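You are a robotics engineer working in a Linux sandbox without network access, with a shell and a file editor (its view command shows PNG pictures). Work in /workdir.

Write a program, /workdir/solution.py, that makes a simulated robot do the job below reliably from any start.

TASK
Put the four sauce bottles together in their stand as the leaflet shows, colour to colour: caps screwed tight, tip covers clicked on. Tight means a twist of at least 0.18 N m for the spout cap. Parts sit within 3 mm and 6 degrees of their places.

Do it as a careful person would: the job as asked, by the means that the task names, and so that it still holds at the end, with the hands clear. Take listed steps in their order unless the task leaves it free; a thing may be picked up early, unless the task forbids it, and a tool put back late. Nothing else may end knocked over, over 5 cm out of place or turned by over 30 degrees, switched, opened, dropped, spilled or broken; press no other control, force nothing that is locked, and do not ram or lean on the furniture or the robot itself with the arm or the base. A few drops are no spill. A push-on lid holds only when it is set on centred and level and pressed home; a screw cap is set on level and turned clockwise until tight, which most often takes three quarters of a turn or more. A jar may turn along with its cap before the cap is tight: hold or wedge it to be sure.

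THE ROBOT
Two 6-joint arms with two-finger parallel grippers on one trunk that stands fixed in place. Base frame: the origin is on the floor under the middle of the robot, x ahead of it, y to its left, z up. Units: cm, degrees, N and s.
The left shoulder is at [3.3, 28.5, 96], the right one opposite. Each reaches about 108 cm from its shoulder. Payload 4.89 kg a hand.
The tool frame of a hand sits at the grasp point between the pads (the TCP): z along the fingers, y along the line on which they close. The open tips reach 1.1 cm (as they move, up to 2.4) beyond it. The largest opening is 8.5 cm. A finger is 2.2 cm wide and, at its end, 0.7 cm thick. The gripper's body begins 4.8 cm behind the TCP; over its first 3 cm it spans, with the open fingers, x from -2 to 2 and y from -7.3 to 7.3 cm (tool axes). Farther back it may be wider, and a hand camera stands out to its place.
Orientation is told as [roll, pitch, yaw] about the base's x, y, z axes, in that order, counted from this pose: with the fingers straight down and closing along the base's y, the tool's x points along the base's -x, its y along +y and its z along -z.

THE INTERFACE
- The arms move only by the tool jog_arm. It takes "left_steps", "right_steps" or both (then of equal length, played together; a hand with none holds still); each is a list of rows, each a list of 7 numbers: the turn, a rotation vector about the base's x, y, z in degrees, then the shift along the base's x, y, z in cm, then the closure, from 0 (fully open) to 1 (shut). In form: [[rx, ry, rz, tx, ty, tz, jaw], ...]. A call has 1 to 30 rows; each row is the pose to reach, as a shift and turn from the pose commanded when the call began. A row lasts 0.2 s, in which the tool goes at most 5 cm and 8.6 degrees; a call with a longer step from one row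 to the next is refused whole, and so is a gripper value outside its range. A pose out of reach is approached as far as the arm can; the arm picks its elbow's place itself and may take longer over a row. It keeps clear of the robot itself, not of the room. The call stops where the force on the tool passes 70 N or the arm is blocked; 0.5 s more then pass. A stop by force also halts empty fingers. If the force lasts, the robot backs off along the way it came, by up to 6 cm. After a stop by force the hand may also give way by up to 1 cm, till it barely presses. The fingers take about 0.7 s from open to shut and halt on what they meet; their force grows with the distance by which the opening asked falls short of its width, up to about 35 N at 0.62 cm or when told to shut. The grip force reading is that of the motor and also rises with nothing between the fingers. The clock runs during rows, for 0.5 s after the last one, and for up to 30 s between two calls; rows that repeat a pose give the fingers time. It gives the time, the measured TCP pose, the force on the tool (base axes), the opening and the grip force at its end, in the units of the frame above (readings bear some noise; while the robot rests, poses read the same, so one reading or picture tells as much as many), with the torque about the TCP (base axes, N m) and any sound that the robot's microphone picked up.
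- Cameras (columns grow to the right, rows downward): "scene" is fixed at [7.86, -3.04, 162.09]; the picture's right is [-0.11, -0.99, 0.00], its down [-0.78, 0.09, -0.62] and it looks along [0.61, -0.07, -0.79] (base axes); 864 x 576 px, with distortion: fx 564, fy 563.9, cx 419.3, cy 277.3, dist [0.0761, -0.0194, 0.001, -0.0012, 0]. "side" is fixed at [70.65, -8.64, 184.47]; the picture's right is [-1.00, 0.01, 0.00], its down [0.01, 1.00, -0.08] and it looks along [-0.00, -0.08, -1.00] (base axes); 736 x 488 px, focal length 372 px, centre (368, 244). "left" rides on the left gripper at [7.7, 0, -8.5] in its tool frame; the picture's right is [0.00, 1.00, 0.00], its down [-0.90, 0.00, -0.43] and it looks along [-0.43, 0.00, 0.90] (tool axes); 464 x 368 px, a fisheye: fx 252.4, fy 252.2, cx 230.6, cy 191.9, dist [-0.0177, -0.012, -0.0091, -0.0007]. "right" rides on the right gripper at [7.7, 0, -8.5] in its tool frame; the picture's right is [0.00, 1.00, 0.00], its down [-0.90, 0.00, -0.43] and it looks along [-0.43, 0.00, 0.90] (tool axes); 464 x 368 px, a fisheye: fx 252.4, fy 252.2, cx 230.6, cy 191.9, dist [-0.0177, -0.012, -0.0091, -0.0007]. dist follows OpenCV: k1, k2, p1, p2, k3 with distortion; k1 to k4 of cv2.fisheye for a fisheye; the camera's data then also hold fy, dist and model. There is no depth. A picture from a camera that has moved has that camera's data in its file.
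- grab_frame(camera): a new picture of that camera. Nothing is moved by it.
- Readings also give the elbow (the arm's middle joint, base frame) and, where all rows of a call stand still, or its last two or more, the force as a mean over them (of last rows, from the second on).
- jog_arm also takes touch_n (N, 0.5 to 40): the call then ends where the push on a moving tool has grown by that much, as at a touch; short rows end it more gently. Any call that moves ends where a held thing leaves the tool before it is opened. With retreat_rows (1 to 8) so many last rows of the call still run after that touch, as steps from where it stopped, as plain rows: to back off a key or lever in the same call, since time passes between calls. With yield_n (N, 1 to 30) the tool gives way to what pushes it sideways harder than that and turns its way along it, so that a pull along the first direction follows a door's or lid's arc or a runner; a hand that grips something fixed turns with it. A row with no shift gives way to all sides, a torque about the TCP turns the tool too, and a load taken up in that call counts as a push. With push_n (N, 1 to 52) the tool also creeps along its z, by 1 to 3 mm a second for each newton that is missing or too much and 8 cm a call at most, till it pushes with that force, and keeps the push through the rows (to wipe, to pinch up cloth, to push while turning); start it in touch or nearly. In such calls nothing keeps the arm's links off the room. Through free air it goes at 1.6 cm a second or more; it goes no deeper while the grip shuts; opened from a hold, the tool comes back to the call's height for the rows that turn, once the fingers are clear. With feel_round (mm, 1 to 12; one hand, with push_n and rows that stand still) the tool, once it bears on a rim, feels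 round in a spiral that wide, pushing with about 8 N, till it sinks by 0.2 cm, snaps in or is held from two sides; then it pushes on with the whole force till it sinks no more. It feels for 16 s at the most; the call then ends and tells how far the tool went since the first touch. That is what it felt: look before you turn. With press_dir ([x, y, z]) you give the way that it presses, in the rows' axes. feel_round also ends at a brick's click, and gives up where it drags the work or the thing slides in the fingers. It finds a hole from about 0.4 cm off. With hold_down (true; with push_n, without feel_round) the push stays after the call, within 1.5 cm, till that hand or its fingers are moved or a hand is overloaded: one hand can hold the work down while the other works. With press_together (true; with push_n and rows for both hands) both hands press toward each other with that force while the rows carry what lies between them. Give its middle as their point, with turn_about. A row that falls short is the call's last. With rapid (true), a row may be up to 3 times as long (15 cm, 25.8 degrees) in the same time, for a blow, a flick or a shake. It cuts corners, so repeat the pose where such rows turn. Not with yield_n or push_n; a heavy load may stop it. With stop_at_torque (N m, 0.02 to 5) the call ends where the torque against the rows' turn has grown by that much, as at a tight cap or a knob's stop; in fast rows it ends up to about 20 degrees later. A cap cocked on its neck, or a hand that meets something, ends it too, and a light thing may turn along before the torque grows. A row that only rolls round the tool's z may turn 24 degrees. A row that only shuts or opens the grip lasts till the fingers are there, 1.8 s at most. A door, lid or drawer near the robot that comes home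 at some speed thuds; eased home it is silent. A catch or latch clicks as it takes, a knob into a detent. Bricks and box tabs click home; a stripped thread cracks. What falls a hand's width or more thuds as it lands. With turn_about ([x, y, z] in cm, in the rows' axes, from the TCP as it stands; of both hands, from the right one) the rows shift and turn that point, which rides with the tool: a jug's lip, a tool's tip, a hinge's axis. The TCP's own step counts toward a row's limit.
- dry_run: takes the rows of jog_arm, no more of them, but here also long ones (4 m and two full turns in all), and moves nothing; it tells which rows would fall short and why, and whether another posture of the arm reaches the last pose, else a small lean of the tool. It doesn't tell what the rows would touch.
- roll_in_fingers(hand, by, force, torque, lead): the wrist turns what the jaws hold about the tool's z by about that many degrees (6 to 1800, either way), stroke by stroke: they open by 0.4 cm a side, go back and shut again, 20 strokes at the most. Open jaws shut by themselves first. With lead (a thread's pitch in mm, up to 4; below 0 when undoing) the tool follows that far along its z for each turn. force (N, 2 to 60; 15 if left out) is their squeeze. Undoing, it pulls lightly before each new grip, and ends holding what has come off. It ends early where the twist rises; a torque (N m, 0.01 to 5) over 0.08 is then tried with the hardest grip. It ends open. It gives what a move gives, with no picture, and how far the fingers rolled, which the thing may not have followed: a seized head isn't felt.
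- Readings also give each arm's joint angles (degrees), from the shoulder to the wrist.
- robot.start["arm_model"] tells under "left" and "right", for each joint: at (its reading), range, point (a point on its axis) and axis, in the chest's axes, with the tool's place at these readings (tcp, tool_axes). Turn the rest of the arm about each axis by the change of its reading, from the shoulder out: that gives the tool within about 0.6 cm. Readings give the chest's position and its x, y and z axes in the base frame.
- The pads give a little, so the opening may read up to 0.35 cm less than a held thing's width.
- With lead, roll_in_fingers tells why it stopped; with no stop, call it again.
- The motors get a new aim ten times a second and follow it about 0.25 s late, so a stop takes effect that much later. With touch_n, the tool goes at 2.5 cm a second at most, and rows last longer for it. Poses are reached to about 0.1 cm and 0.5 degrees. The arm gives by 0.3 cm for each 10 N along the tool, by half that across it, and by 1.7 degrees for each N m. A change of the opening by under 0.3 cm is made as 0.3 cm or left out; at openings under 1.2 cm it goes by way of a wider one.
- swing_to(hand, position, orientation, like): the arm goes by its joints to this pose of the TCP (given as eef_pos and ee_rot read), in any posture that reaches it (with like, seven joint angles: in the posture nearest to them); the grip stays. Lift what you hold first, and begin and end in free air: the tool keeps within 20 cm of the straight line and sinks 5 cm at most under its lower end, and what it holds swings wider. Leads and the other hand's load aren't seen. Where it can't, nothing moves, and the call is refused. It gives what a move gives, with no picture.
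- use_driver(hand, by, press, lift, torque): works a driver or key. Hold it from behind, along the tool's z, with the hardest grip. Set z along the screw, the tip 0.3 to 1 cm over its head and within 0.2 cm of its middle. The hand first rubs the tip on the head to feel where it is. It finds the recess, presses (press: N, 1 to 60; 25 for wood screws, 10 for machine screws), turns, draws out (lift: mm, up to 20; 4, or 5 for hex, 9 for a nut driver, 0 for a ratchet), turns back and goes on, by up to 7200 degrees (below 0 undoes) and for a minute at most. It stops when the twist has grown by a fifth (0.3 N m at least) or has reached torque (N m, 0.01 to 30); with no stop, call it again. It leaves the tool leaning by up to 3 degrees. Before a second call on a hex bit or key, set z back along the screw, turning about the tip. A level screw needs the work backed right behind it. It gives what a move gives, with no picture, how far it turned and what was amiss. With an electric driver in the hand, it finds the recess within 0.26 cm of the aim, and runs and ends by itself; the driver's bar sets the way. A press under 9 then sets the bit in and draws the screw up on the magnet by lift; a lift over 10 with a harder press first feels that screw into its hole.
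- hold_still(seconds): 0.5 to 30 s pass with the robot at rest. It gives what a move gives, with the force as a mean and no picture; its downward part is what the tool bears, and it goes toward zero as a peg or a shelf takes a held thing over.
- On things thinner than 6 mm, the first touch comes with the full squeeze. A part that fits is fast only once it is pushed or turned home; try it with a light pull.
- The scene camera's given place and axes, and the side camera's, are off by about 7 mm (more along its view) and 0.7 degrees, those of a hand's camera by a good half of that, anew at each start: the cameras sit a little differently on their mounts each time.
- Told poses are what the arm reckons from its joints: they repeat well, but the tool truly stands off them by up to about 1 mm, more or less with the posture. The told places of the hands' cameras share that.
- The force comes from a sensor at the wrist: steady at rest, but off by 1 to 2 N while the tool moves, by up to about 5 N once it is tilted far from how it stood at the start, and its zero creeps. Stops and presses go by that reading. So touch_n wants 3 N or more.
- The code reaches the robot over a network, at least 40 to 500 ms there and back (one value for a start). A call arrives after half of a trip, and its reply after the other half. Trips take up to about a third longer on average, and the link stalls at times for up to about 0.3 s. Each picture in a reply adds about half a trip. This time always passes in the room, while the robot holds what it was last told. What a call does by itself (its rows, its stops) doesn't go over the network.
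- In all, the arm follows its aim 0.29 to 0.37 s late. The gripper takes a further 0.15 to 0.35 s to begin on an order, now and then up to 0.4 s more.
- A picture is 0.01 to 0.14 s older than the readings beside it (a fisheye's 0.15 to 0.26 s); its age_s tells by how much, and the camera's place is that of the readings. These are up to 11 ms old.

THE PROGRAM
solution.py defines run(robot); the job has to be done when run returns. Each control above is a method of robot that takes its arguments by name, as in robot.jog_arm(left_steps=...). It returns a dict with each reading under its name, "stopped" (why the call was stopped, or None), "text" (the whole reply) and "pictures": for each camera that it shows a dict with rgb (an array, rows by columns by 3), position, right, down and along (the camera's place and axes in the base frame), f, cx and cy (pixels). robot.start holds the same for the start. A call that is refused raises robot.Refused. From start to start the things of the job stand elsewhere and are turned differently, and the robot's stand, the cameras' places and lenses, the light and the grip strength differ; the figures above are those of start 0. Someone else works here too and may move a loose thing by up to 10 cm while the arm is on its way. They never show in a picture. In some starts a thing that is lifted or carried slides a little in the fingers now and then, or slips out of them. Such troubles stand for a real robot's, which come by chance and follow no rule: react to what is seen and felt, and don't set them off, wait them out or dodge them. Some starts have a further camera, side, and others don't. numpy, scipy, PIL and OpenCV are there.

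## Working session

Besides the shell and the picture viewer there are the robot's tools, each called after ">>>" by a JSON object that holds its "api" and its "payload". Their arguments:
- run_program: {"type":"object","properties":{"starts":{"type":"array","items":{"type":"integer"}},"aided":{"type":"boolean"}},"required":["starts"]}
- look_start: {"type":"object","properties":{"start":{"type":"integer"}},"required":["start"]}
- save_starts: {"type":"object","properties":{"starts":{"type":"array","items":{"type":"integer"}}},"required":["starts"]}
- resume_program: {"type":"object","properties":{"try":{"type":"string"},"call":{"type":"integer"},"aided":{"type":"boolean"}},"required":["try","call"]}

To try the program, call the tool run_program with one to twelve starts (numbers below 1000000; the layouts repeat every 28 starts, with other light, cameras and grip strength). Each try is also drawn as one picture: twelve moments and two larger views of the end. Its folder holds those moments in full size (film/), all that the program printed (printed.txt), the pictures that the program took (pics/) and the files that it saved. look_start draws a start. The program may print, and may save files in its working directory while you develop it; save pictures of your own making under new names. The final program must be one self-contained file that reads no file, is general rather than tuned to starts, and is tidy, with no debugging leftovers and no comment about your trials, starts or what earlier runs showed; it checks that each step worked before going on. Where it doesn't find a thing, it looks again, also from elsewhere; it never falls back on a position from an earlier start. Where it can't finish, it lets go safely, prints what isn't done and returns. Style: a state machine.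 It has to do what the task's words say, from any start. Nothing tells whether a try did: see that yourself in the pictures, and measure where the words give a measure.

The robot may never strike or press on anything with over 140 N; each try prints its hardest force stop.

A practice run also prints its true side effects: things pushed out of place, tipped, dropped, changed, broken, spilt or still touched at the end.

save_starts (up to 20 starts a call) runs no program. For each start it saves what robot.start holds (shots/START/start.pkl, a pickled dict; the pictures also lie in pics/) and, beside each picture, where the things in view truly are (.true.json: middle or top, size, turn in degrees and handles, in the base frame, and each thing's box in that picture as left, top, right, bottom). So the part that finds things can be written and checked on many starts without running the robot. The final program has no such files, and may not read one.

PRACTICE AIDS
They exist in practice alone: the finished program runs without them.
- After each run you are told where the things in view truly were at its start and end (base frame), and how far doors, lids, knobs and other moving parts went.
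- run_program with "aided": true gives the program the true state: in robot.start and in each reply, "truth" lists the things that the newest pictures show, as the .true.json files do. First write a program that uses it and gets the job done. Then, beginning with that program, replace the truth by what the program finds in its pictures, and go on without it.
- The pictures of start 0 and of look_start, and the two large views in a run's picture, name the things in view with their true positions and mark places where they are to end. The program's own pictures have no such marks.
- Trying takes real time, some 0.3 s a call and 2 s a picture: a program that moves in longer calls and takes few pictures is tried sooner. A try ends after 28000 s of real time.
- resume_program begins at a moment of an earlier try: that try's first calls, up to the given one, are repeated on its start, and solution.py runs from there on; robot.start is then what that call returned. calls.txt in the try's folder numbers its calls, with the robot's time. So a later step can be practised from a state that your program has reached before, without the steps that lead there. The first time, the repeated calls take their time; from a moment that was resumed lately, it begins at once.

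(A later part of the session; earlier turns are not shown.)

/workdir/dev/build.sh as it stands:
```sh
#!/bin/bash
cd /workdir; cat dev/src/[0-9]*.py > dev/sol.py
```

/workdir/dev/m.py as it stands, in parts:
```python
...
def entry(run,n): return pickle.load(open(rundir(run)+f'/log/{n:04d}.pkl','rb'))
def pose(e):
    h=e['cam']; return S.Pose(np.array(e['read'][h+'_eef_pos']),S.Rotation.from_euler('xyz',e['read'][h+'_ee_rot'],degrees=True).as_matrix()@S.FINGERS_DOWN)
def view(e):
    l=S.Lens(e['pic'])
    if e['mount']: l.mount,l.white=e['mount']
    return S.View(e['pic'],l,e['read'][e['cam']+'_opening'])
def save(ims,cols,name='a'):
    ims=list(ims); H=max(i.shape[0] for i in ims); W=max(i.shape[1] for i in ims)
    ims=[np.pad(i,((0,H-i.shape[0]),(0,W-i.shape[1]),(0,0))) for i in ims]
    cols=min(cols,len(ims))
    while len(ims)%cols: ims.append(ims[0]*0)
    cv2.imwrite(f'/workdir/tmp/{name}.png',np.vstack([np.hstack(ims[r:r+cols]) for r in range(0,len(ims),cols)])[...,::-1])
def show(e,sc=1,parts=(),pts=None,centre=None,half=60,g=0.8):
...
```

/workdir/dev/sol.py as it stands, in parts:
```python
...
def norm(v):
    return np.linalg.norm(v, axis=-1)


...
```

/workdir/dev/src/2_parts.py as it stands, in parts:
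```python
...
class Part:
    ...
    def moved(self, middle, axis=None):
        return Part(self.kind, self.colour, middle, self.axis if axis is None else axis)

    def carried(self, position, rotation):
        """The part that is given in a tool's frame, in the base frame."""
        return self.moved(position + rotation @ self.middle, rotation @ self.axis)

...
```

```bash
cd /workdir; cat dev/src/8_job.py
```

```text
# ------------------------------------------------------------------------------------ the job

# For the look over the table: x, y, yaw and lean of each hand, high over everything.
SURVEY = {"left": ((44, 24, 45, 0), (58, 28, 10, 0), (62, 6, 0, 0)),
          "right": ((52, -10, 45, 0), (70, -16, 45, 0), (76, -36, 10, 0), (86, -22, -10, 20))}
SURVEY_HEIGHT = 107.0
CLOSE_LOOK = ((3.5, 0, 8), (3.5, 0, 14), (3.5, 0, 20))
WIDE_LOOK = ((0, 0, 18), (0, 0, 24), (0, 0, 12))
# Over the part's final place: where it meets the rim if it is off centre, and below what it has gone in.
ENTRY = {"bottle": (3.8, 0.6), "seal": (2.0, 2.3), "valve": (0.65, 0.35), "cap": (1.45, 1.1), "cover": (0.95, 0.55)}
NUDGES = [np.zeros(3)] + [radius * heading(angle + 100 * radius) for radius, step in ((0.17, 90), (0.33, 60))
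                          for angle in range(0, 360, step)]
RUN_DOWN, TIGHT_TORQUE = 840.0, 0.28
MOST_SETBACKS = 8


class Job:
    """The state machine: each state is a method that returns the next state."""

    def __init__(self, robot):
        self.link, self.room = Link(robot), Room()
        self.arms = right, left = [Arm(self.link, hand, self.room) for hand in HANDS]
        right.other, left.other = left, right
        self.tight, self.setbacks = set(), Counter()
        self.kind = self.sauce = self.part = self.grasp = self.first_look = None

    def run(self):
        state = self.survey
        while state:
            try:
                state = state()
            except Setback as setback:
                print(f"Setback in {state.__name__} ({self.sauce} {self.kind}): {setback}")
                self.setbacks[self.kind, self.sauce] += 1
                state = self.recover if self.setbacks[self.kind, self.sauce] < MOST_SETBACKS else self.give_up

    @property
    def arm(self):
        return self.grasp.arm

    @property
    def seat(self):
        return self.room.seat(self.kind, self.sauce)

    # ---- looking

    def look_over_table(self):
        views = []
        for arm in self.arms[::-1]:
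            arm.other.park()
            pictures = []
            for x, y, yaw, lean in SURVEY[arm.hand]:
                arm.travel(Pose(np.array([x, y, SURVEY_HEIGHT]), aim(yaw, lean, yaw)), FULL_OPENING)
                pictures.append(arm.picture())
            if arm.lens is None:
                arm.lens = Lens(pictures[0])
                arm.lens.calibrate(pictures)
            views += [View(picture, arm.lens, FULL_OPENING) for picture in pictures]
        return views

    def survey(self):
        """Find the stand, what surrounds it, and all parts."""
        room = self.room
        for arm in self.arms:
            if arm.pose.position[2] < SURVEY_HEIGHT:
                arm.back_off(np.array([-3, 0, SURVEY_HEIGHT + 3 - arm.pose.position[2]]))
        views = self.look_over_table()
        found = find_stand(views)
        if found is None:
            raise Setback("the stand is not in view")
        room.table, room.table_width = find_table(views, found[0])
        room.leaflet = find_leaflet(views, room.table, room.table_width)
        room.trays = find_trays(views, room)
        room.stand, room.order = found
        for kind in SEATS:
            for colour, count in Counter(colour_of(kind, sauce) for sauce in SAUCES).items():
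                room.loose += detect(views, room, kind, colour, count)
        room.ribs = [Frame(at_height(part.middle, TABLE_TOP), room.table.yaw)
                     for part in room.loose if part.kind == "seal"]
        return self.next_step

    def locate_stand(self, arm):
        """Find the stand anew, from several places in front of it."""
        room, views = self.room, []
        for along in (0, 9, -9):
            views.append(arm.look_at(room.stand.point([along, 0, 7]), ((0, 0, 22), (0, 0, 28)), room.parts, -room.stand.v))
            found = find_stand(views)
            if found:
                room.move_stand(found[0])
                return
        raise Setback("the stand is not in view")

    def next_step(self):
        """Choose what is to be done next, in the leaflet's order."""
        room = self.room
        for kind in SEATS:
            slack = [sauce for sauce in room.order if sauce not in self.tight] if kind == "cover" else []
            lacking = [sauce for sauce in room.order if (kind, sauce) not in room.fitted]
            if slack or lacking:
                self.kind = "twist" if slack else kind
                self.sauce = min(slack or lacking, key=lambda sauce: self.setbacks[self.kind, sauce] // 2)
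                return self.tighten if slack else self.find_part
        return self.finish

    def find_part(self):
        """Choose a part for this step and have a close look at it."""
        room, colour = self.room, colour_of(self.kind, self.sauce)
        parts = [part for part in room.loose if (part.kind, part.colour) == (self.kind, colour)]
        if not parts:
            self.part = None
            return self.search
        plans = [(plan_grasp(self.arms, part, self.sauce), part) for part in parts]
        grasp, self.part = min(plans, key=lambda plan: plan[0].cost if plan[0] else np.inf)
        arm = grasp.arm if grasp else self.arms[0]
        arm.other.park()
        point = self.part.top if self.kind == "bottle" and self.part.tilt < 10 else self.part.middle
        self.first_look = arm.look_at(point, CLOSE_LOOK, [self.part])
        if not self.update_part([self.first_look]):
            return self.search
        self.grasp = plan_grasp(self.arms, self.part, self.sauce)
        if self.grasp is None:
            raise Setback(f"there is no way to take the {self.part}")
        return self.pick_up

    def update_part(self, views):
        """Take over where pictures show the part; tells whether they do."""
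        seen = refit(self.part, views, self.room)
        self.room.loose.remove(self.part)
        if seen:
            self.part = seen
            self.room.loose.append(seen)
        return seen is not None

    def search(self):
        """Look for a part that is missing: round its last place, then all over the table."""
        room, arm, colour = self.room, self.arms[0], colour_of(self.kind, self.sauce)

        def lookouts():
            if self.part:
                arm.other.park()
                place = at_height(self.part.middle, TABLE_TOP + (BOTTLE_HEIGHT if self.kind == "bottle" else 0))
                yield [arm.look_at(place, WIDE_LOOK, side=side) for side in (-room.stand.v, room.stand.u)]
            yield self.look_over_table()
            for u, v in product((-12, 12), (-9, 9)):
                yield [arm.look_at(room.stand.point([u, v, 0]), WIDE_LOOK)]

        for views in lookouts():
            found = detect(views, room, self.kind, colour, 1)
            if found:
                room.loose += found
                return self.find_part
        raise Setback(f"the {colour} {self.kind} is nowhere to be seen")

    # ---- taking and bringing

    def pick_up(self):
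        arm, room = self.arm, self.room
        arm.other.park()
        arm.travel(self.grasp.approach, self.grasp.hold.opening)
        view, before = arm.look(), self.part
        if not self.update_part([view]):
            return self.search
        if norm(self.part.middle - before.middle) > 0.8 or not self.update_part([view, self.first_look]):
            raise Setback(f"the {before} has moved")
        grasp = self.grasp = plan_grasp([arm], self.part, self.sauce)
        if grasp is None:
            raise Setback(f"there is no way to take the {self.part}")
        if arm.pose.gap(grasp.approach)[0] > 1.0 or arm.pose.gap(grasp.approach)[1] > 6:
            arm.travel(grasp.approach, grasp.hold.opening)
        arm.opening = grasp.hold.opening
        arm.settle(grasp.approach)
        if not arm.glide(grasp.pose):
            raise Setback(f"the fingers met something on their way to the {self.part}")
        arm.settle(grasp.pose)
        arm.grip(0.0)
        if abs(arm.width - grasp.hold.width) > (0.7 if grasp.hold.skew else 0.3):
            raise Setback(f"the fingers have closed to {arm.width} cm on the {self.part}")
        room.loose.remove(self.part)
        arm.held, arm.held_width = grasp.held, arm.width
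        arm.back_off(grasp.approach.position - grasp.pose.position)
        return self.bring if grasp.purpose == "fit" else self.set_aside

    def set_aside(self):
        """Set the held part down where it can be taken better."""
        arm, grasp = self.arm, self.grasp
        purpose = "move" if grasp.purpose == "move" else "raise"
        rotation = drop_rotation(arm.pose.rotation, arm.held, purpose)
        drop = (plan_drop(arm, arm.held, grasp.hold, rotation, self.part, self.sauce, purpose == "move")
                or plan_drop(arm, arm.held, grasp.hold, rotation, self.part, self.sauce, False))
        if drop is None:
            raise Setback(f"there is no free spot for the {self.part}")
        arm.travel(drop.pose.shifted(UP * APPROACH))
        arm.shift(-UP * (APPROACH - 1.2), step=0.5, touch_n=4)
        if not self.link.reply["stopped"]:
            arm.shift(-UP * 1.6, step=0.15, touch_n=4)
        self.part = drop.part
        self.room.loose.append(drop.part)
        arm.release(grasp.hold.opening)
        arm.back_off(APPROACH * unit(UP - arm.pose.rotation[:, 2]))
        return self.find_part

    def bring(self):
        """Carry the part over its seat and see exactly where both are."""
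        arm = self.arm
        for _ in range(4):
            rotation = plan_fitting(arm, arm.held, self.sauce)
            if rotation is None:
                return self.set_aside
            arm.travel(hover_over(arm.held, rotation, self.seat))
            view, held, seat = arm.look(), arm.held, self.seat
            if not self.see_seat(view):
                self.locate_stand(arm)
                continue
            self.see_load(view)
            if (norm(arm.held.middle - held.middle) < 0.5 and angle_between(arm.held.axis, held.axis) < 8
                    and norm(self.seat.middle - seat.middle) < 0.8):
                return self.set_on
        raise Setback(f"the {self.part} and its seat do not keep their places")

    def see_load(self, view):
        """Take over how the part sits between the pads: it may have slid along them or turned about their line."""
        arm = self.arm
        load, pose = arm.load, arm.pose
        if load.kind == "seal":
            centre, score = fit_ring([view], load.middle, SEAL_EDGES, 0.6)
            seen = load.moved(centre) if score > 0.1 else None
        else:
            fit = fit_expected(load, [view], (0.12, 0.04, 0.12), (2.0, 0.7, 2.0), pose.rotation)
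            seen = fit.part if fit and fit.error < 1.5 else None
        if seen is None:
            raise Setback(f"the {load} is not seen between the fingers")
        arm.held = seen.relative_to(*pose)

    def see_seat(self, view):
        """Take over where a picture shows what the part goes on; tells whether it does."""
        room = self.room
        if self.kind == "bottle":
            stand = refine_stand([view], room.stand)
            cover = label_cover([view], stand.point(LABEL_SPOTS))[range(4), [SAUCES.index(name) for name in room.order]]
            if np.sort(cover)[2] < 0.45:
                return False
            room.move_stand(stand)
            return True
        if self.kind in ("seal", "valve"):
            point = find_mouth([view], room.fitted["bottle", self.sauce].top)
        else:
            below = room.fitted["valve" if self.kind == "cap" else "cap", self.sauce]
            fit = fit_expected(below, [view], (0.5, 0.5, 0.04), (0.5, 0.5, 0.5))
            point = fit.part.middle if fit and fit.error < 1.5 else None
        if point is not None:
            room.move_stack(self.sauce, point)
        return point is not None

    # ---- fitting

    def set_on(self):
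        """Lower the part into its seat; where it meets a rim, try right beside."""
        arm, seat = self.arm, self.seat
        rim, inside = ENTRY[self.kind]
        rotation = upright(arm.pose.rotation, arm.held)
        home = Pose(seat.middle - rotation @ arm.held.middle, rotation)
        arm.settle(Pose(at_height(home.position, arm.pose.position[2]), rotation))
        for nudge in NUDGES:
            arm.settle(home.shifted(nudge + UP * (rim + 0.45)))
            arm.shift(-UP * (rim + 0.8), step=0.2 if self.kind == "bottle" else 0.12, touch_n=4)
            if arm.load.middle[2] - seat.middle[2] < inside:
                if self.kind != "seal":
                    self.room.move_stack(self.sauce, arm.load.middle)
                return {"seal": self.push_seal, "cap": self.run_down, "cover": self.click_on}.get(self.kind, self.let_go)
            arm.back_off(UP * 0.5)
        raise Setback(f"the {self.part} does not go into its seat")

    def let_go(self):
        arm = self.arm
        self.room.fitted[self.kind, self.sauce] = self.seat.moved(at_height(arm.load.middle, self.seat.middle[2]))
        arm.release(self.grasp.hold.opening)
        arm.back_off(UP * APPROACH)
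        return self.check_fit

    def push_seal(self):
        """Let the seal drop on the neck and push it down to the shoulder with the finger tips on either side."""
        arm, seal = self.arm, self.seat
        self.room.fitted[self.kind, self.sauce] = seal
        arm.release(HOLDS["seal"][0].opening)
        arm.back_off(UP * 2.0)
        arm.opening = 2 * NECK_RADIUS + 0.3
        home = Pose(seal.top + UP * reach_of_tips(arm.opening), arm.pose.rotation)
        arm.settle(home.shifted(UP * 2.6))
        for force in (18, 30, 40):
            arm.shift(UP * (home.position[2] - arm.pose.position[2] - 0.04 * force), step=0.2, touch_n=force)
            if arm.pose.position[2] < home.position[2] + 0.1:
                break
        arm.back_off(UP * 6.0)
        return self.check_fit

    def run_down(self):
        """Screw the cap most of the way down, stroke by stroke, pushing lightly so that the thread takes."""
        arm, axis, left = self.arm, self.seat.middle, RUN_DOWN
        self.room.fitted[self.kind, self.sauce] = self.seat
        arm.held = None
        while True:
            angle = min(arm.room_to_turn(axis, -1), left)
            arm.twist(-angle, axis, push_n=12)
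            left -= angle
            arm.grip(HOLDS["cap"][0].opening - 0.3)
            if left < 20:
                break
            arm.twist(min(arm.room_to_turn(axis, 1), left), axis)
            arm.grip(0.0)
            if abs(arm.width - HOLDS["cap"][0].width) > 0.3:
                raise Setback("the fingers have missed the cap")
        arm.back_off(UP * 6.0)
        return self.check_fit

    def click_on(self):
        """Let go of the cover and press it home with the shut finger tips."""
        arm, cover = self.arm, self.seat
        self.room.fitted[self.kind, self.sauce] = cover
        arm.shift(-UP * 0.4, step=0.1, touch_n=7)
        arm.release(self.grasp.hold.opening)
        arm.back_off(APPROACH * unit(UP - arm.pose.rotation[:, 2]))
        rotation = turn(swing(arm.pose.rotation[:, 2], -UP)) @ arm.pose.rotation
        home = Pose(cover.top + UP * reach_of_tips(0.0), rotation)
        arm.travel(home.shifted(UP * 3.0), 0.0)
        arm.settle(home.shifted(UP * 0.9))
        for force in (28, 40, 52):
            arm.jog([(np.zeros(3), np.zeros(3))] * 10, push_n=force)
            if self.link.heard("snap"):
                break
        arm.back_off(UP * 4.0)
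        return self.check_fit

    def check_fit(self):
        """See that the part sits in its place."""
        arm, part = self.arm, self.room.fitted[self.kind, self.sauce]
        arm.grip(6.0)
        view = arm.look()
        return self.next_step

    def tighten(self):
        """Hold the bottle with one hand and twist its cap with the other until it is tight."""
        plan = plan_tightening(self.arms, self.sauce)
        if plan is None:
            raise Setback("the hands cannot both get at the bottle")
        holder, twister, hold = plan.holder, plan.twister, HOLDS["cap"][0]
        axis = self.room.seat("cap", self.sauce).middle
        twister.park()
        holder.travel(plan.before, BODY_OPENING)
        if not holder.glide(plan.body):
            raise Setback("the fingers met something on their way to the bottle")
        holder.grip(BODY_GRIP)
        twister.travel(plan.above, hold.opening)
        if not twister.glide(plan.skirt):
            raise Setback("the fingers met something on their way to the cap")
        for _ in range(16):
            if self.twist_cap(twister, axis):
                self.tight.add(self.sauce)
            twister.grip(hold.opening)
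            if self.sauce in self.tight:
                break
            twister.twist(turn_vector(plan.skirt.rotation @ twister.pose.rotation.T)[2], axis)
            twister.settle(plan.skirt)
        twister.back_off(UP * 6.0)
        holder.grip(BODY_OPENING)
        holder.back_off(plan.before.position - plan.body.position)
        if self.sauce not in self.tight:
            raise Setback("the cap does not get tight")
        return self.next_step

    def twist_cap(self, arm, axis):
        """One stroke on a cap; tells whether it has become tight."""
        start, idle = arm.pose, arm.torque_about(axis)
        arm.grip(0.0)
        if not arm.twist(-STROKE, axis, step=5.0, stop_at_torque=0.07):
            return False
        while arm.torque_about(axis) - idle < TIGHT_TORQUE:
            if start.gap(arm.pose)[1] > STROKE + 12:
                return False
            arm.twist(-2.5, axis)
        return True

    # ---- endings

    def recover(self):
        """Get the hands empty and clear, so that the step can begin anew."""
        for arm in self.arms:
            if arm.held and arm.width < arm.held_width - 0.45:
                arm.held = None
            elif arm.held:
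                arm.back_off(UP * 3.0)
                return self.set_aside
            if arm.pose.position[2] < 100:
                arm.grip(min(arm.width + 1.2, FULL_OPENING))
                arm.back_off(APPROACH * unit(UP - arm.pose.rotation[:, 2]))
        return self.next_step if self.room.stand else self.survey

    def finish(self):
        for arm in self.arms:
            arm.park()
        print("All four bottles are put together.")

    def give_up(self):
        print("Not done.")


def run(robot):
    Job(robot).run()
```

```bash
cd /workdir; cat dev/ev.py dev/m.py dev/z.py; ls dev tmp runs; cat runs/029*/printed.txt | tail -60
```

```text
"ev.py run [kinds]: refit the logged pictures and compare with the truth"
from m import *
import time
NAMES={'bottle':'bottle','seal':'neck seal','valve':'drip valve','cap':'spout cap','cover':'tip cover'}
def truth(e,p):
    T=[t for t in e['truth'] or [] if t['name'].endswith(NAMES[p.kind]) and S.norm(np.array(t['centre'])-p.middle)<2.5]
    return min(T,key=lambda t:S.norm(np.array(t['centre'])-p.middle)) if T else None
def rep(e,f,what,ims,axes=np.eye(3)):
    if f is None: print(e['tag'],what,'NONE'); return
    p=f.part; t=truth(e,p)
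    print(e['tag'],what,'err %.2f cost %.0f tilt %.1f az %.0f'%(f.error,f.cost,p.tilt,S.azimuth_of(p.axis)),*(((p.middle-t['centre'])@axes,t['tilt'],t['yaw']) if t else ()))
    v=view(e); half=int(np.clip(1.3*p.shape.size/v.scale(p.middle)+8,24,110)); ims.append(show(e,150/half,[p],centre=p.middle,half=half))
if __name__=='__main__':
  ims=[]; kinds=sys.argv[2].split(','); lo,hi=(map(int,sys.argv[3:5]) if len(sys.argv)>3 else (0,9999))
  for e in entries(sys.argv[1]):
    if e['kind'] not in kinds or not lo<=e['n']<=hi: continue
    v=view(e); r=e['room']; p=e['part']
    if e['state'] in('find_part','pick_up') and p.kind in S.BULK and p.kind!='bottle':
        r.loose=[q for q in r.loose if S.norm(q.middle-p.middle)>0.01]
        rep(e,S.fit_resting(p,p.point(S.BULK[p.kind]),[v],r),'one',ims)
        if e['state']=='find_part': first=v
        else: rep(e,S.fit_resting(p,p.point(S.BULK[p.kind]),[v,first],r),'two',[])
    if e['state']=='bring' and e['held'] and e['held'].kind!='seal':
        P=pose(e); l=e['held'].carried(*P); f=S.fit_expected(l,[v],(0.12,0.04,0.12),(2,.7,2),P.rotation); rep(e,f,'held',ims,P.rotation)
        t=truth(e,l)
        if t: print('      prior',(l.middle-t['centre'])@P.rotation)
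        if e['kind'] in('cap','cover'): rep(e,S.fit_expected(r.fitted['valve' if e['kind']=='cap' else 'cap',e['sauce']],[v],(.5,.5,.04),(.5,.5,.5)),'seat',ims)
  if ims: save(ims[:24],6)
import sys,pickle,cv2,numpy as np,glob,os
sys.path.insert(0,'/workdir/dev'); import sol as S
np.set_printoptions(precision=2,suppress=True,linewidth=200)
def rundir(run): return sorted(glob.glob(f'/workdir/runs/{run}*'))[0]
def entries(run): return [pickle.load(open(f,'rb')) for f in sorted(glob.glob(rundir(run)+'/log/[0-9]*.pkl'))]
def entry(run,n): return pickle.load(open(rundir(run)+f'/log/{n:04d}.pkl','rb'))
def pose(e):
    h=e['cam']; return S.Pose(np.array(e['read'][h+'_eef_pos']),S.Rotation.from_euler('xyz',e['read'][h+'_ee_rot'],degrees=True).as_matrix()@S.FINGERS_DOWN)
def view(e):
    l=S.Lens(e['pic'])
    if e['mount']: l.mount,l.white=e['mount']
    return S.View(e['pic'],l,e['read'][e['cam']+'_opening'])
def save(ims,cols,name='a'):
    ims=list(ims); H=max(i.shape[0] for i in ims); W=max(i.shape[1] for i in ims)
    ims=[np.pad(i,((0,H-i.shape[0]),(0,W-i.shape[1]),(0,0))) for i in ims]
    cols=min(cols,len(ims))
    while len(ims)%cols: ims.append(ims[0]*0)
    cv2.imwrite(f'/workdir/tmp/{name}.png',np.vstack([np.hstack(ims[r:r+cols]) for r in range(0,len(ims),cols)])[...,::-1])
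def show(e,sc=1,parts=(),pts=None,centre=None,half=60,g=0.8):
    v=view(e); im=(255*(e['pic']['rgb']/255)**g).astype('u1'); o=np.zeros(2)
    if centre is not None:
        c=v.project(np.array(centre,float)).round().astype(int); c=np.clip(c,half,[464-half,368-half]); o=c-half; im=im[o[1]:o[1]+2*half,o[0]:o[0]+2*half]
    im=cv2.resize(im,None,fx=sc,fy=sc,interpolation=cv2.INTER_CUBIC)
    P=[]
    for p in parts:
        a,b=S.across(p.axis); t=np.radians(np.arange(0,360,10))[:,None]
        rings=[(r,h) for r,h in p.shape.outline if r>0] if p.kind!='seal' else [(1.8,.25),(2.3,.25)]
        P+=[p.point(h)+r*(a*np.cos(t)+b*np.sin(t)) for r,h in rings]
    if pts is not None: P.append(np.reshape(pts,(-1,3)))
    if P:
        for q in (v.project(np.vstack(P))-o+0.5)*sc-0.5: cv2.circle(im,tuple(int(round(x)) for x in q),0 if sc<2 else 1,(255,0,255),-1)
    cv2.putText(im,e['tag'],(5,14),0,0.45,(0,255,0),1); return im
if __name__=='__main__':
    run=sys.argv[1]; sc=float(sys.argv[2]); cols=int(sys.argv[3]); ns=[int(x) for x in sys.argv[4:]]
    E=[entry(run,n) for n in ns] if ns else entries(run)
    save([show(e,sc) for e in E],cols)
"z.py run n... : zoom on the job's part, with the colour mask beside it"
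from m import *
run=sys.argv[1]; ims=[]
for n in map(int,sys.argv[2:]):
    e=entry(run,n); v=view(e); p=e['held'].carried(*pose(e)) if e['held'] else e['room'].fitted.get((e['kind'],e['sauce']),e['part'])
    half=int(np.clip(1.5*p.shape.size/v.scale(p.middle)+10,30,110)); sc=300/half/2
    ims.append(show(e,sc,[p],centre=p.middle,half=half))
    if p.colour in v.colours:
        e2=dict(e,pic=dict(e['pic'],rgb=(v.colours[p.colour][...,None]*160+v.open[...,None]*60*np.ones(3)).astype('u1'))); ims.append(show(e2,sc,centre=p.middle,half=half))
save(ims,6)
dev:
__pycache__
ba.py
build.sh
crop.py
ev.py
harness.py
kin.py
learnhand.py
m.py
mont.py
p.sh
probe.py
sol.py
src
use.sh
vis.py
z.py

runs:
003_start0
004_start0
005_start0
006_start0
007_start0
008_start0
009_start0
010_start0
011_start0
012_start0
013_start0
014_start0
015_start0
016_start0
017_start0
018_start0
019_start0
020_start0
021_start0
022_start0
023_start0
024_start1
024_start5
025_start28
025_start29
025_start30
025_start31
025_start32
025_start33
025_start34
025_start35
025_start36
025_start37
026_start0
027_start0
028_start0
028_start29
028_start31
028_start33
028_start35
028_start36
029_start0

tmp:
a.png
b.png
c1.py
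c2.py
c3.py
c4.py
c5.py
c6.py
c7.py
col.py
gauge.pkl
leaf0.png
list.py
list2.py
m0.png
m12.png
m4.png
m8.png
o0.png
o14.png
ortho.py
room28.pkl
room29.pkl
room30.pkl
room31.pkl
room32.pkl
room33.pkl
room34.pkl
room35.pkl
room36.pkl
room37.pkl
strip.py
t.py
t1.py
t10.py
t11.py
t12.py
t2.py
t3.py
t4.py
t5.py
t6.py
t7.py
t8.py
t9.py
[20] brown bottle t=35.9
    20 [46.9  17.81 79.1 ] tilt 0 az 0 right fit 0 lean 0
[37] yellow bottle t=77.4
    37 [64.86  8.78 78.5 ] tilt 0 az 0 right fit 0 lean 0
[58] red bottle t=109.3
    58 [ 53.58 -15.21  78.5 ] tilt 0 az 0 right fit 0 lean 0
[79] green bottle t=144.0
    79 [51.18 -5.81 78.5 ] tilt 0 az 0 right fit 0 lean 0
[101] brown seal t=177.4
    101 [38.02 15.99 73.65] tilt 0 az 0 right fit 0 lean 0
[123] yellow seal t=217.9
    123 [36.59  8.24 73.65] tilt 0 az 0 right fit 0 lean 0
[143] red seal t=255.7
    143 [44.41  9.65 73.65] tilt 0 az 0 right fit 0 lean 0
[164] green seal t=294.3
    164 [43.74  1.89 73.65] tilt 0 az 0 right fit 0 lean 0
[184] brown valve t=332.1
    184 [ 86.52 -27.48  73.6 ] tilt 1 az 160 right fit 0 lean 0
[200] yellow valve t=359.7
    200 [ 62.16 -25.57  73.  ] tilt 1 az 168 right fit 0 lean 0
[218] red valve t=389.2
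    218 [ 76.34 -43.    72.99] tilt 1 az -142 right fit 0 lean 0
[234] green valve t=417.9
    234 [ 94.46 -45.87  72.99] tilt 1 az -177 right raise 0 lean 15
    249 [ 79.63 -29.09  73.61] tilt 1 az 179 right fit 0 lean 0
[268] brown cap t=477.5
    268 [100.82 -42.36  73.69] tilt 121 az -49 right move 0 lean 23
    283 [ 79.57 -29.48  74.67] tilt 104 az -158 right raise 0 lean 53
    288 search
    292 [ 79.75 -29.46  74.31] tilt 120 az -156 right raise 0 lean 53
    296 search
    300 [ 79.76 -29.47  74.32] tilt 119 az -156 right raise 0 lean 53
    304 search
    308 [ 79.77 -29.44  74.31] tilt 119 az -156 right raise 0 lean 53
    312 search
    316 [ 79.75 -29.45  74.32] tilt 119 az -156 right raise 0 lean 53
    329 [ 79.64 -28.68  75.45] tilt 3 az 178 right fit 0 lean 0
    333 search
    337 [ 79.64 -28.66  75.44] tilt 2 az -180 right fit 0 lean 0
Setback in bring (brown cap): the brown cap is not seen between the fingers
    352 [ 79.4  -29.13  75.45] tilt 2 az -179 right fit 0 lean 0
Setback in bring (brown cap): the brown cap is not seen between the fingers
    369 [ 79.41 -29.13  75.44] tilt 2 az 180 right fit 0 lean 0
Setback in bring (brown cap): the brown cap is not seen between the fingers
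    386 [ 79.47 -29.15  75.43] tilt 2 az 179 right fit 0 lean 0
Setback in bring (brown cap): the brown cap is not seen between the fingers
stopped by harness
calls 396 t 739.9 cpu 33 setbacks 4
```

View /workdir/start0/pics/000_scene.png

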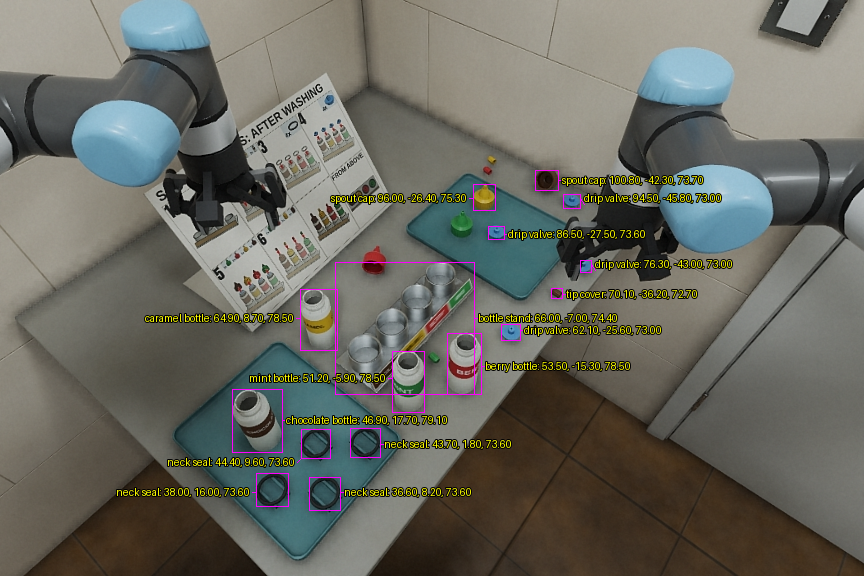

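```bash
cd /workdir; dev/build.sh; cd dev; time python ev.py 029 cap,valve
```

```text
186 find_part brown valve one err 0.31 cost 3 tilt 179.6 az 178 [-0.04  0.02 -0.02] 0 -45.0
188 pick_up brown valve one err 0.18 cost 2 tilt 0.5 az 163 [ 0.05  0.03 -0.01] 0 -45.0
188 pick_up brown valve two err 0.17 cost 5 tilt 0.8 az 173 [ 0.03  0.03 -0.  ] 0 -45.0
193 bring brown valve held err 0.12 cost 2 tilt 0.6 az -142 [-0.02  0.04  0.01] 0 0.0
      prior [-0.06  0.   -0.02]
202 find_part yellow valve one err 0.32 cost 3 tilt 179.8 az 160 [ 0.    0.03 -0.02] 0 165.0
204 pick_up yellow valve one err 0.20 cost 3 tilt 0.5 az 171 [ 0.1  -0.   -0.01] 0 165.0
204 pick_up yellow valve two err 0.19 cost 7 tilt 0.9 az 164 [ 0.08  0.01 -0.  ] 0 165.0
209 bring yellow valve held err 0.13 cost 2 tilt 1.5 az -124 [-0.02  0.03  0.01] 1 -150.0
      prior [-0.07  0.02 -0.05]
220 find_part red valve one err 0.32 cost 3 tilt 179.7 az -173 [-0.02  0.   -0.02] 0 -115.0
222 pick_up red valve one err 0.20 cost 3 tilt 0.5 az 160 [ 0.1  -0.03 -0.01] 0 -115.0
222 pick_up red valve two err 0.19 cost 7 tilt 0.9 az 146 [ 0.06 -0.   -0.  ] 0 -115.0
227 bring red valve held err 0.14 cost 2 tilt 0.7 az -127 [0.   0.   0.01] 0 -55.0
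      prior [ 0.08 -0.01  0.05]
236 find_part green valve one err 0.31 cost 3 tilt 179.9 az 75 [-0.07 -0.07 -0.02] 0 -3.0
239 pick_up green valve one err 0.19 cost 3 tilt 0.7 az 163 [ 0.07 -0.02 -0.01] 0 -3.0
239 pick_up green valve two err 0.33 cost 15 tilt 1.2 az 177 [-0.01 -0.05  0.  ] 0 -3.0
251 find_part green valve one err 0.30 cost 3 tilt 179.8 az -167 [-0.02  0.01 -0.02] 0 12.0
253 pick_up green valve one err 0.18 cost 3 tilt 0.6 az 166 [ 0.09 -0.03 -0.01] 0 12.0
253 pick_up green valve two err 0.24 cost 9 tilt 0.9 az 162 [ 0.06 -0.01 -0.  ] 0 12.0
260 bring green valve held err 0.18 cost 2 tilt 0.8 az -133 [-0.03 -0.02 -0.06] 1 57.0
      prior [ 0.03 -0.01 -0.03]
270 find_part brown cap one err 0.58 cost 12 tilt 120.5 az -49 [ 0.02 -0.07 -0.01] 121 -49.0
273 pick_up brown cap one err 0.70 cost 14 tilt 120.5 az -54 [-0.05 -0.13 -0.02] 121 -49.0
273 pick_up brown cap two err 0.66 cost 28 tilt 120.5 az -50 [ 0.03 -0.07 -0.02] 121 -49.0
286 find_part brown cap one err 1.73 cost 35 tilt 121.0 az 76 [0.7 1.7 0.1] 120 -128.0
288 pick_up brown cap one err 1.41 cost 27 tilt 120.6 az -156 [0.1  0.08 0.08] 120 -128.0
288 pick_up brown cap two err 0.93 cost 41 tilt 119.9 az -157 [0.03 0.05 0.1 ] 120 -128.0
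294 find_part brown cap one err 0.60 cost 13 tilt 119.8 az -157 [-0.01  0.03  0.1 ] 120 -128.0
296 pick_up brown cap one err 1.30 cost 26 tilt 120.6 az -155 [0.11 0.07 0.08] 120 -128.0
296 pick_up brown cap two err 0.89 cost 38 tilt 120.2 az -156 [0.02 0.05 0.09] 120 -128.0
302 find_part brown cap one err 0.57 cost 14 tilt 119.7 az -157 [-0.    0.03  0.11] 120 -128.0
304 pick_up brown cap one err 1.41 cost 27 tilt 120.5 az -156 [0.15 0.11 0.09] 120 -128.0
304 pick_up brown cap two err 0.97 cost 41 tilt 119.6 az -156 [0.02 0.05 0.11] 120 -128.0
310 find_part brown cap one err 0.55 cost 13 tilt 119.7 az -157 [0.02 0.07 0.11] 120 -128.0
312 pick_up brown cap one err 1.56 cost 30 tilt 120.5 az -156 [0.09 0.1  0.08] 120 -128.0
312 pick_up brown cap two err 0.96 cost 40 tilt 120.1 az -156 [0.04 0.07 0.09] 120 -128.0
318 find_part brown cap one err 0.59 cost 13 tilt 119.8 az -157 [-0.    0.05  0.1 ] 120 -128.0
320 pick_up brown cap one err 1.35 cost 27 tilt 120.5 az -156 [0.1  0.09 0.08] 120 -128.0
320 pick_up brown cap two err 0.91 cost 38 tilt 120.2 az -156 [0.02 0.06 0.09] 120 -128.0
331 find_part brown cap one err 0.43 cost 7 tilt 0.5 az -178 [0.07 0.02 0.07] 0 67.0
333 pick_up brown cap one err 1.16 cost 19 tilt 0.0 az -10 [0.06 0.05 0.05] 0 67.0
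333 pick_up brown cap two err 0.64 cost 26 tilt 0.2 az -175 [0.08 0.03 0.06] 0 67.0
339 find_part brown cap one err 0.51 cost 8 tilt 0.4 az -176 [0.07 0.04 0.07] 0 67.0
341 pick_up brown cap one err 0.97 cost 17 tilt 0.0 az -36 [0.05 0.03 0.05] 0 67.0
341 pick_up brown cap two err 0.57 cost 25 tilt 0.3 az 174 [0.07 0.03 0.06] 0 67.0
346 bring brown cap held err 1.37 cost 25 tilt 0.7 az 85 [-0.1   0.05  0.22] 0 111.0
      prior [-0.08 -0.01 -0.04]
346 bring brown cap seat err 1.43 cost 28 tilt 0.1 az -148 [-0.    0.02  0.05] 0 0.0
354 find_part brown cap one err 0.46 cost 8 tilt 0.5 az -178 [0.03 0.07 0.07] 0 67.0
356 pick_up brown cap one err 1.13 cost 19 tilt 0.1 az -125 [0.01 0.08 0.05] 0 67.0
356 pick_up brown cap two err 0.63 cost 26 tilt 0.3 az -172 [0.03 0.07 0.06] 0 67.0
363 bring brown cap held err 1.39 cost 28 tilt 0.8 az 45 [-0.14 -0.01  0.16] 0 111.0
      prior [-0.13 -0.07 -0.16]
363 bring brown cap seat err 1.61 cost 34 tilt 0.1 az -128 [-0.24 -0.18  0.05] 0 0.0
371 find_part brown cap one err 0.58 cost 10 tilt 0.3 az -173 [0.04 0.07 0.06] 0 67.0
373 pick_up brown cap one err 1.14 cost 19 tilt 0.0 az -3 [0.05 0.07 0.05] 0 67.0
373 pick_up brown cap two err 0.65 cost 28 tilt 0.2 az 177 [0.05 0.07 0.06] 0 67.0
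380 bring brown cap held err 1.14 cost 24 tilt 0.2 az 0 [-0.14 -0.01  0.17] 0 112.0
      prior [-0.15 -0.03 -0.16]
380 bring brown cap seat err 1.39 cost 30 tilt 0.1 az -133 [ 0.   -0.01  0.06] 0 0.0
388 find_part brown cap one err 0.53 cost 9 tilt 0.5 az -179 [0.09 0.04 0.07] 0 67.0
390 pick_up brown cap one err 1.16 cost 20 tilt 0.1 az -70 [0.09 0.09 0.05] 0 67.0
390 pick_up brown cap two err 0.69 cost 29 tilt 0.3 az 177 [0.09 0.07 0.06] 0 67.0
395 bring brown cap held err 1.12 cost 23 tilt 0.6 az 61 [-0.15  0.07  0.23] 0 112.0
      prior [-0.06  0.01 -0.02]
395 bring brown cap seat err 1.30 cost 26 tilt 0.1 az -134 [-0.    0.04  0.05] 0 0.0
real	0m13.234s
user	0m13.123s
sys	0m0.433s
```

View /workdir/tmp/a.png

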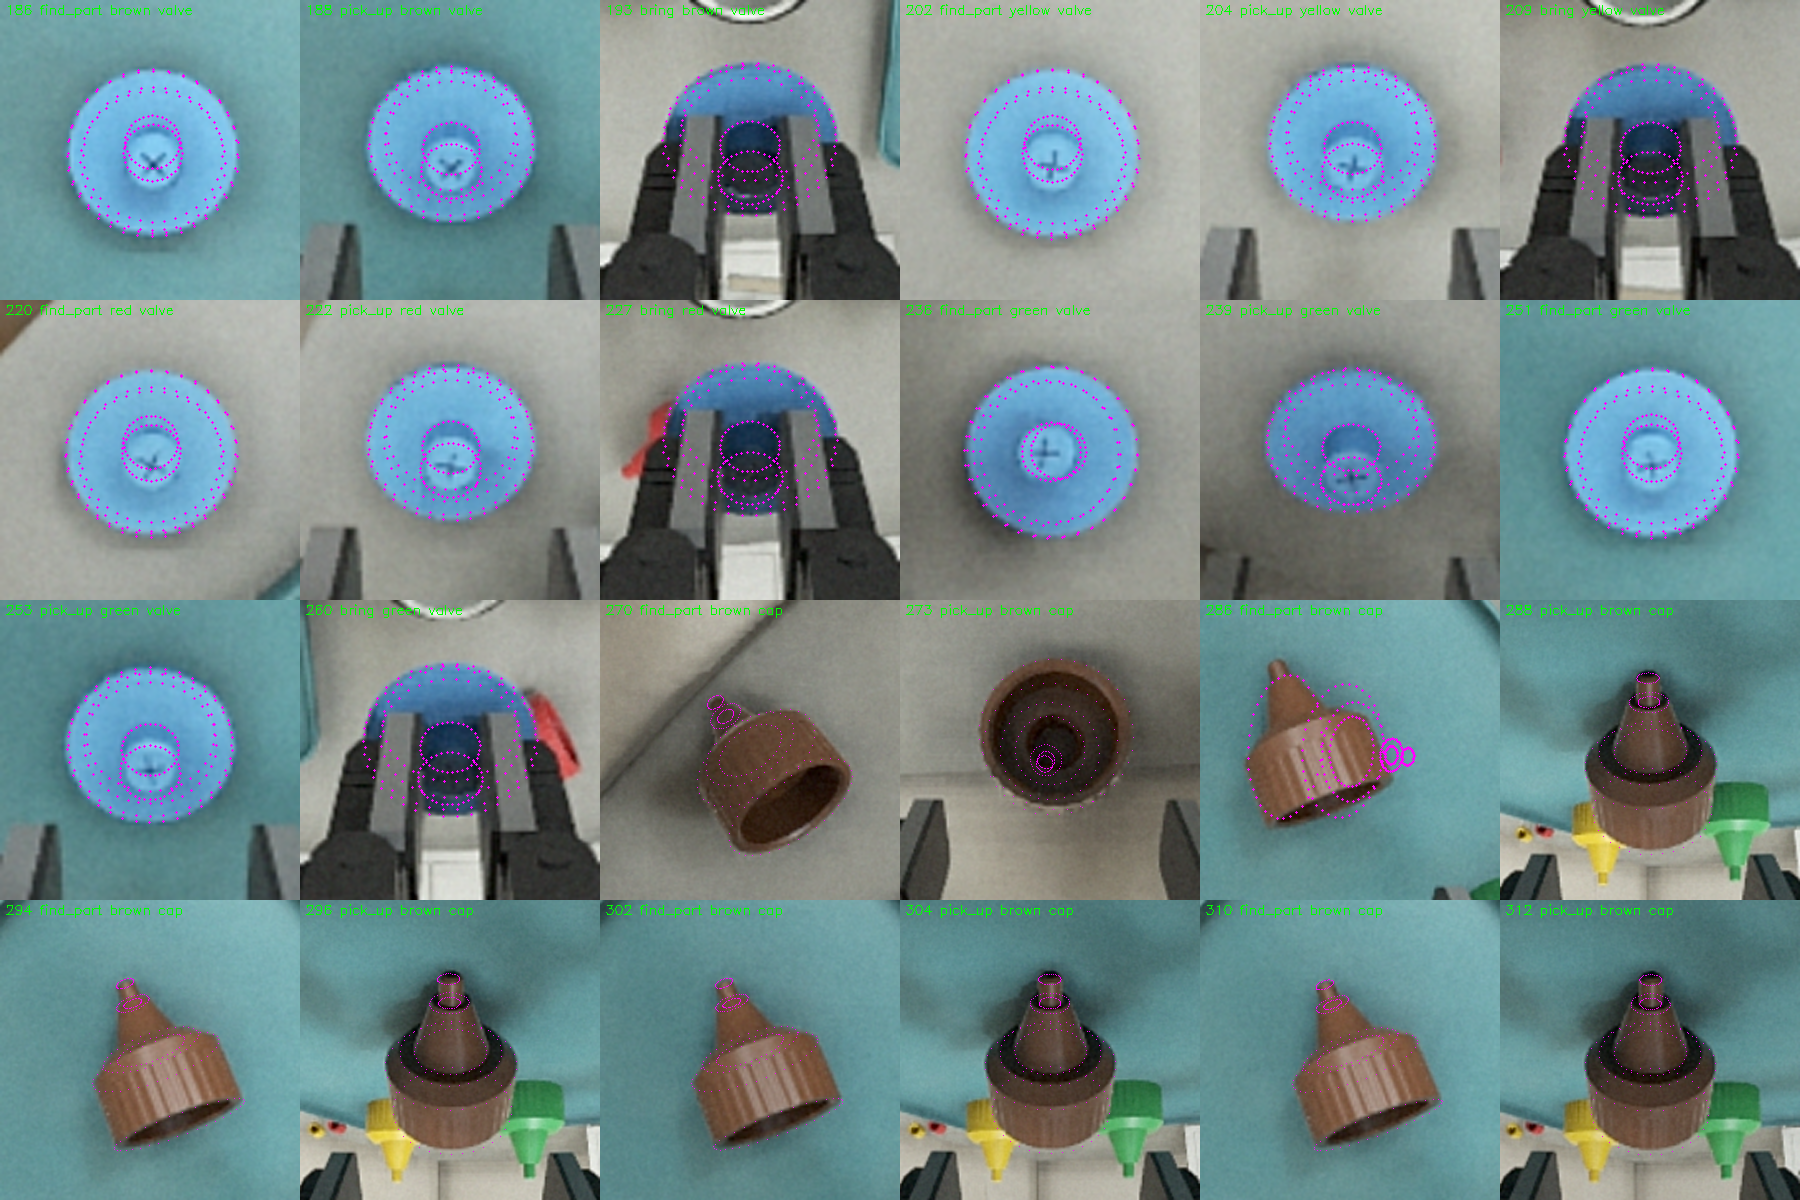

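```bash
cd /workdir/dev; cat > ../tmp/z2.py <<'E'
import sys; sys.path.insert(0,'/workdir/dev')
from m import *
ims=[]
for n in (333,304,346):
    e=entry('029',n); v=view(e); r=e['room']
    p=e['held'].carried(*pose(e)) if e['held'] else e['part']
    t=[t for t in e['truth'] if t['name'].endswith('spout cap') and S.norm(np.array(t['centre'])-p.middle)<2][0]
    print(t)
    q=p.moved(t['centre'])
    ims.append(show(e,3,[],centre=q.middle,half=90,g=0.5)); ims.append(show(e,3,[q],centre=q.middle,half=90,g=0.5))
save([ims[i] for i in (0,2,4,1,3,5)],3,'b')
E
python ../tmp/z2.py
```

```text
{'name': 'spout cap', 'centre': [79.6, -28.7, 75.3], 'size': [4.5, 4.5, 5.5], 'yaw': 67.0, 'tilt': 0, 'foot_top_z': [72.6, 78.1]}
{'name': 'spout cap', 'centre': [79.7, -29.5, 74.2], 'size': [4.5, 4.5, 5.5], 'yaw': -128.0, 'tilt': 120, 'foot_top_z': [70.5, 78.0]}
{'name': 'spout cap', 'centre': [60.8, 3.0, 94.5], 'size': [4.5, 4.5, 5.5], 'yaw': 111.0, 'tilt': 0, 'foot_top_z': [91.7, 97.3]}
```

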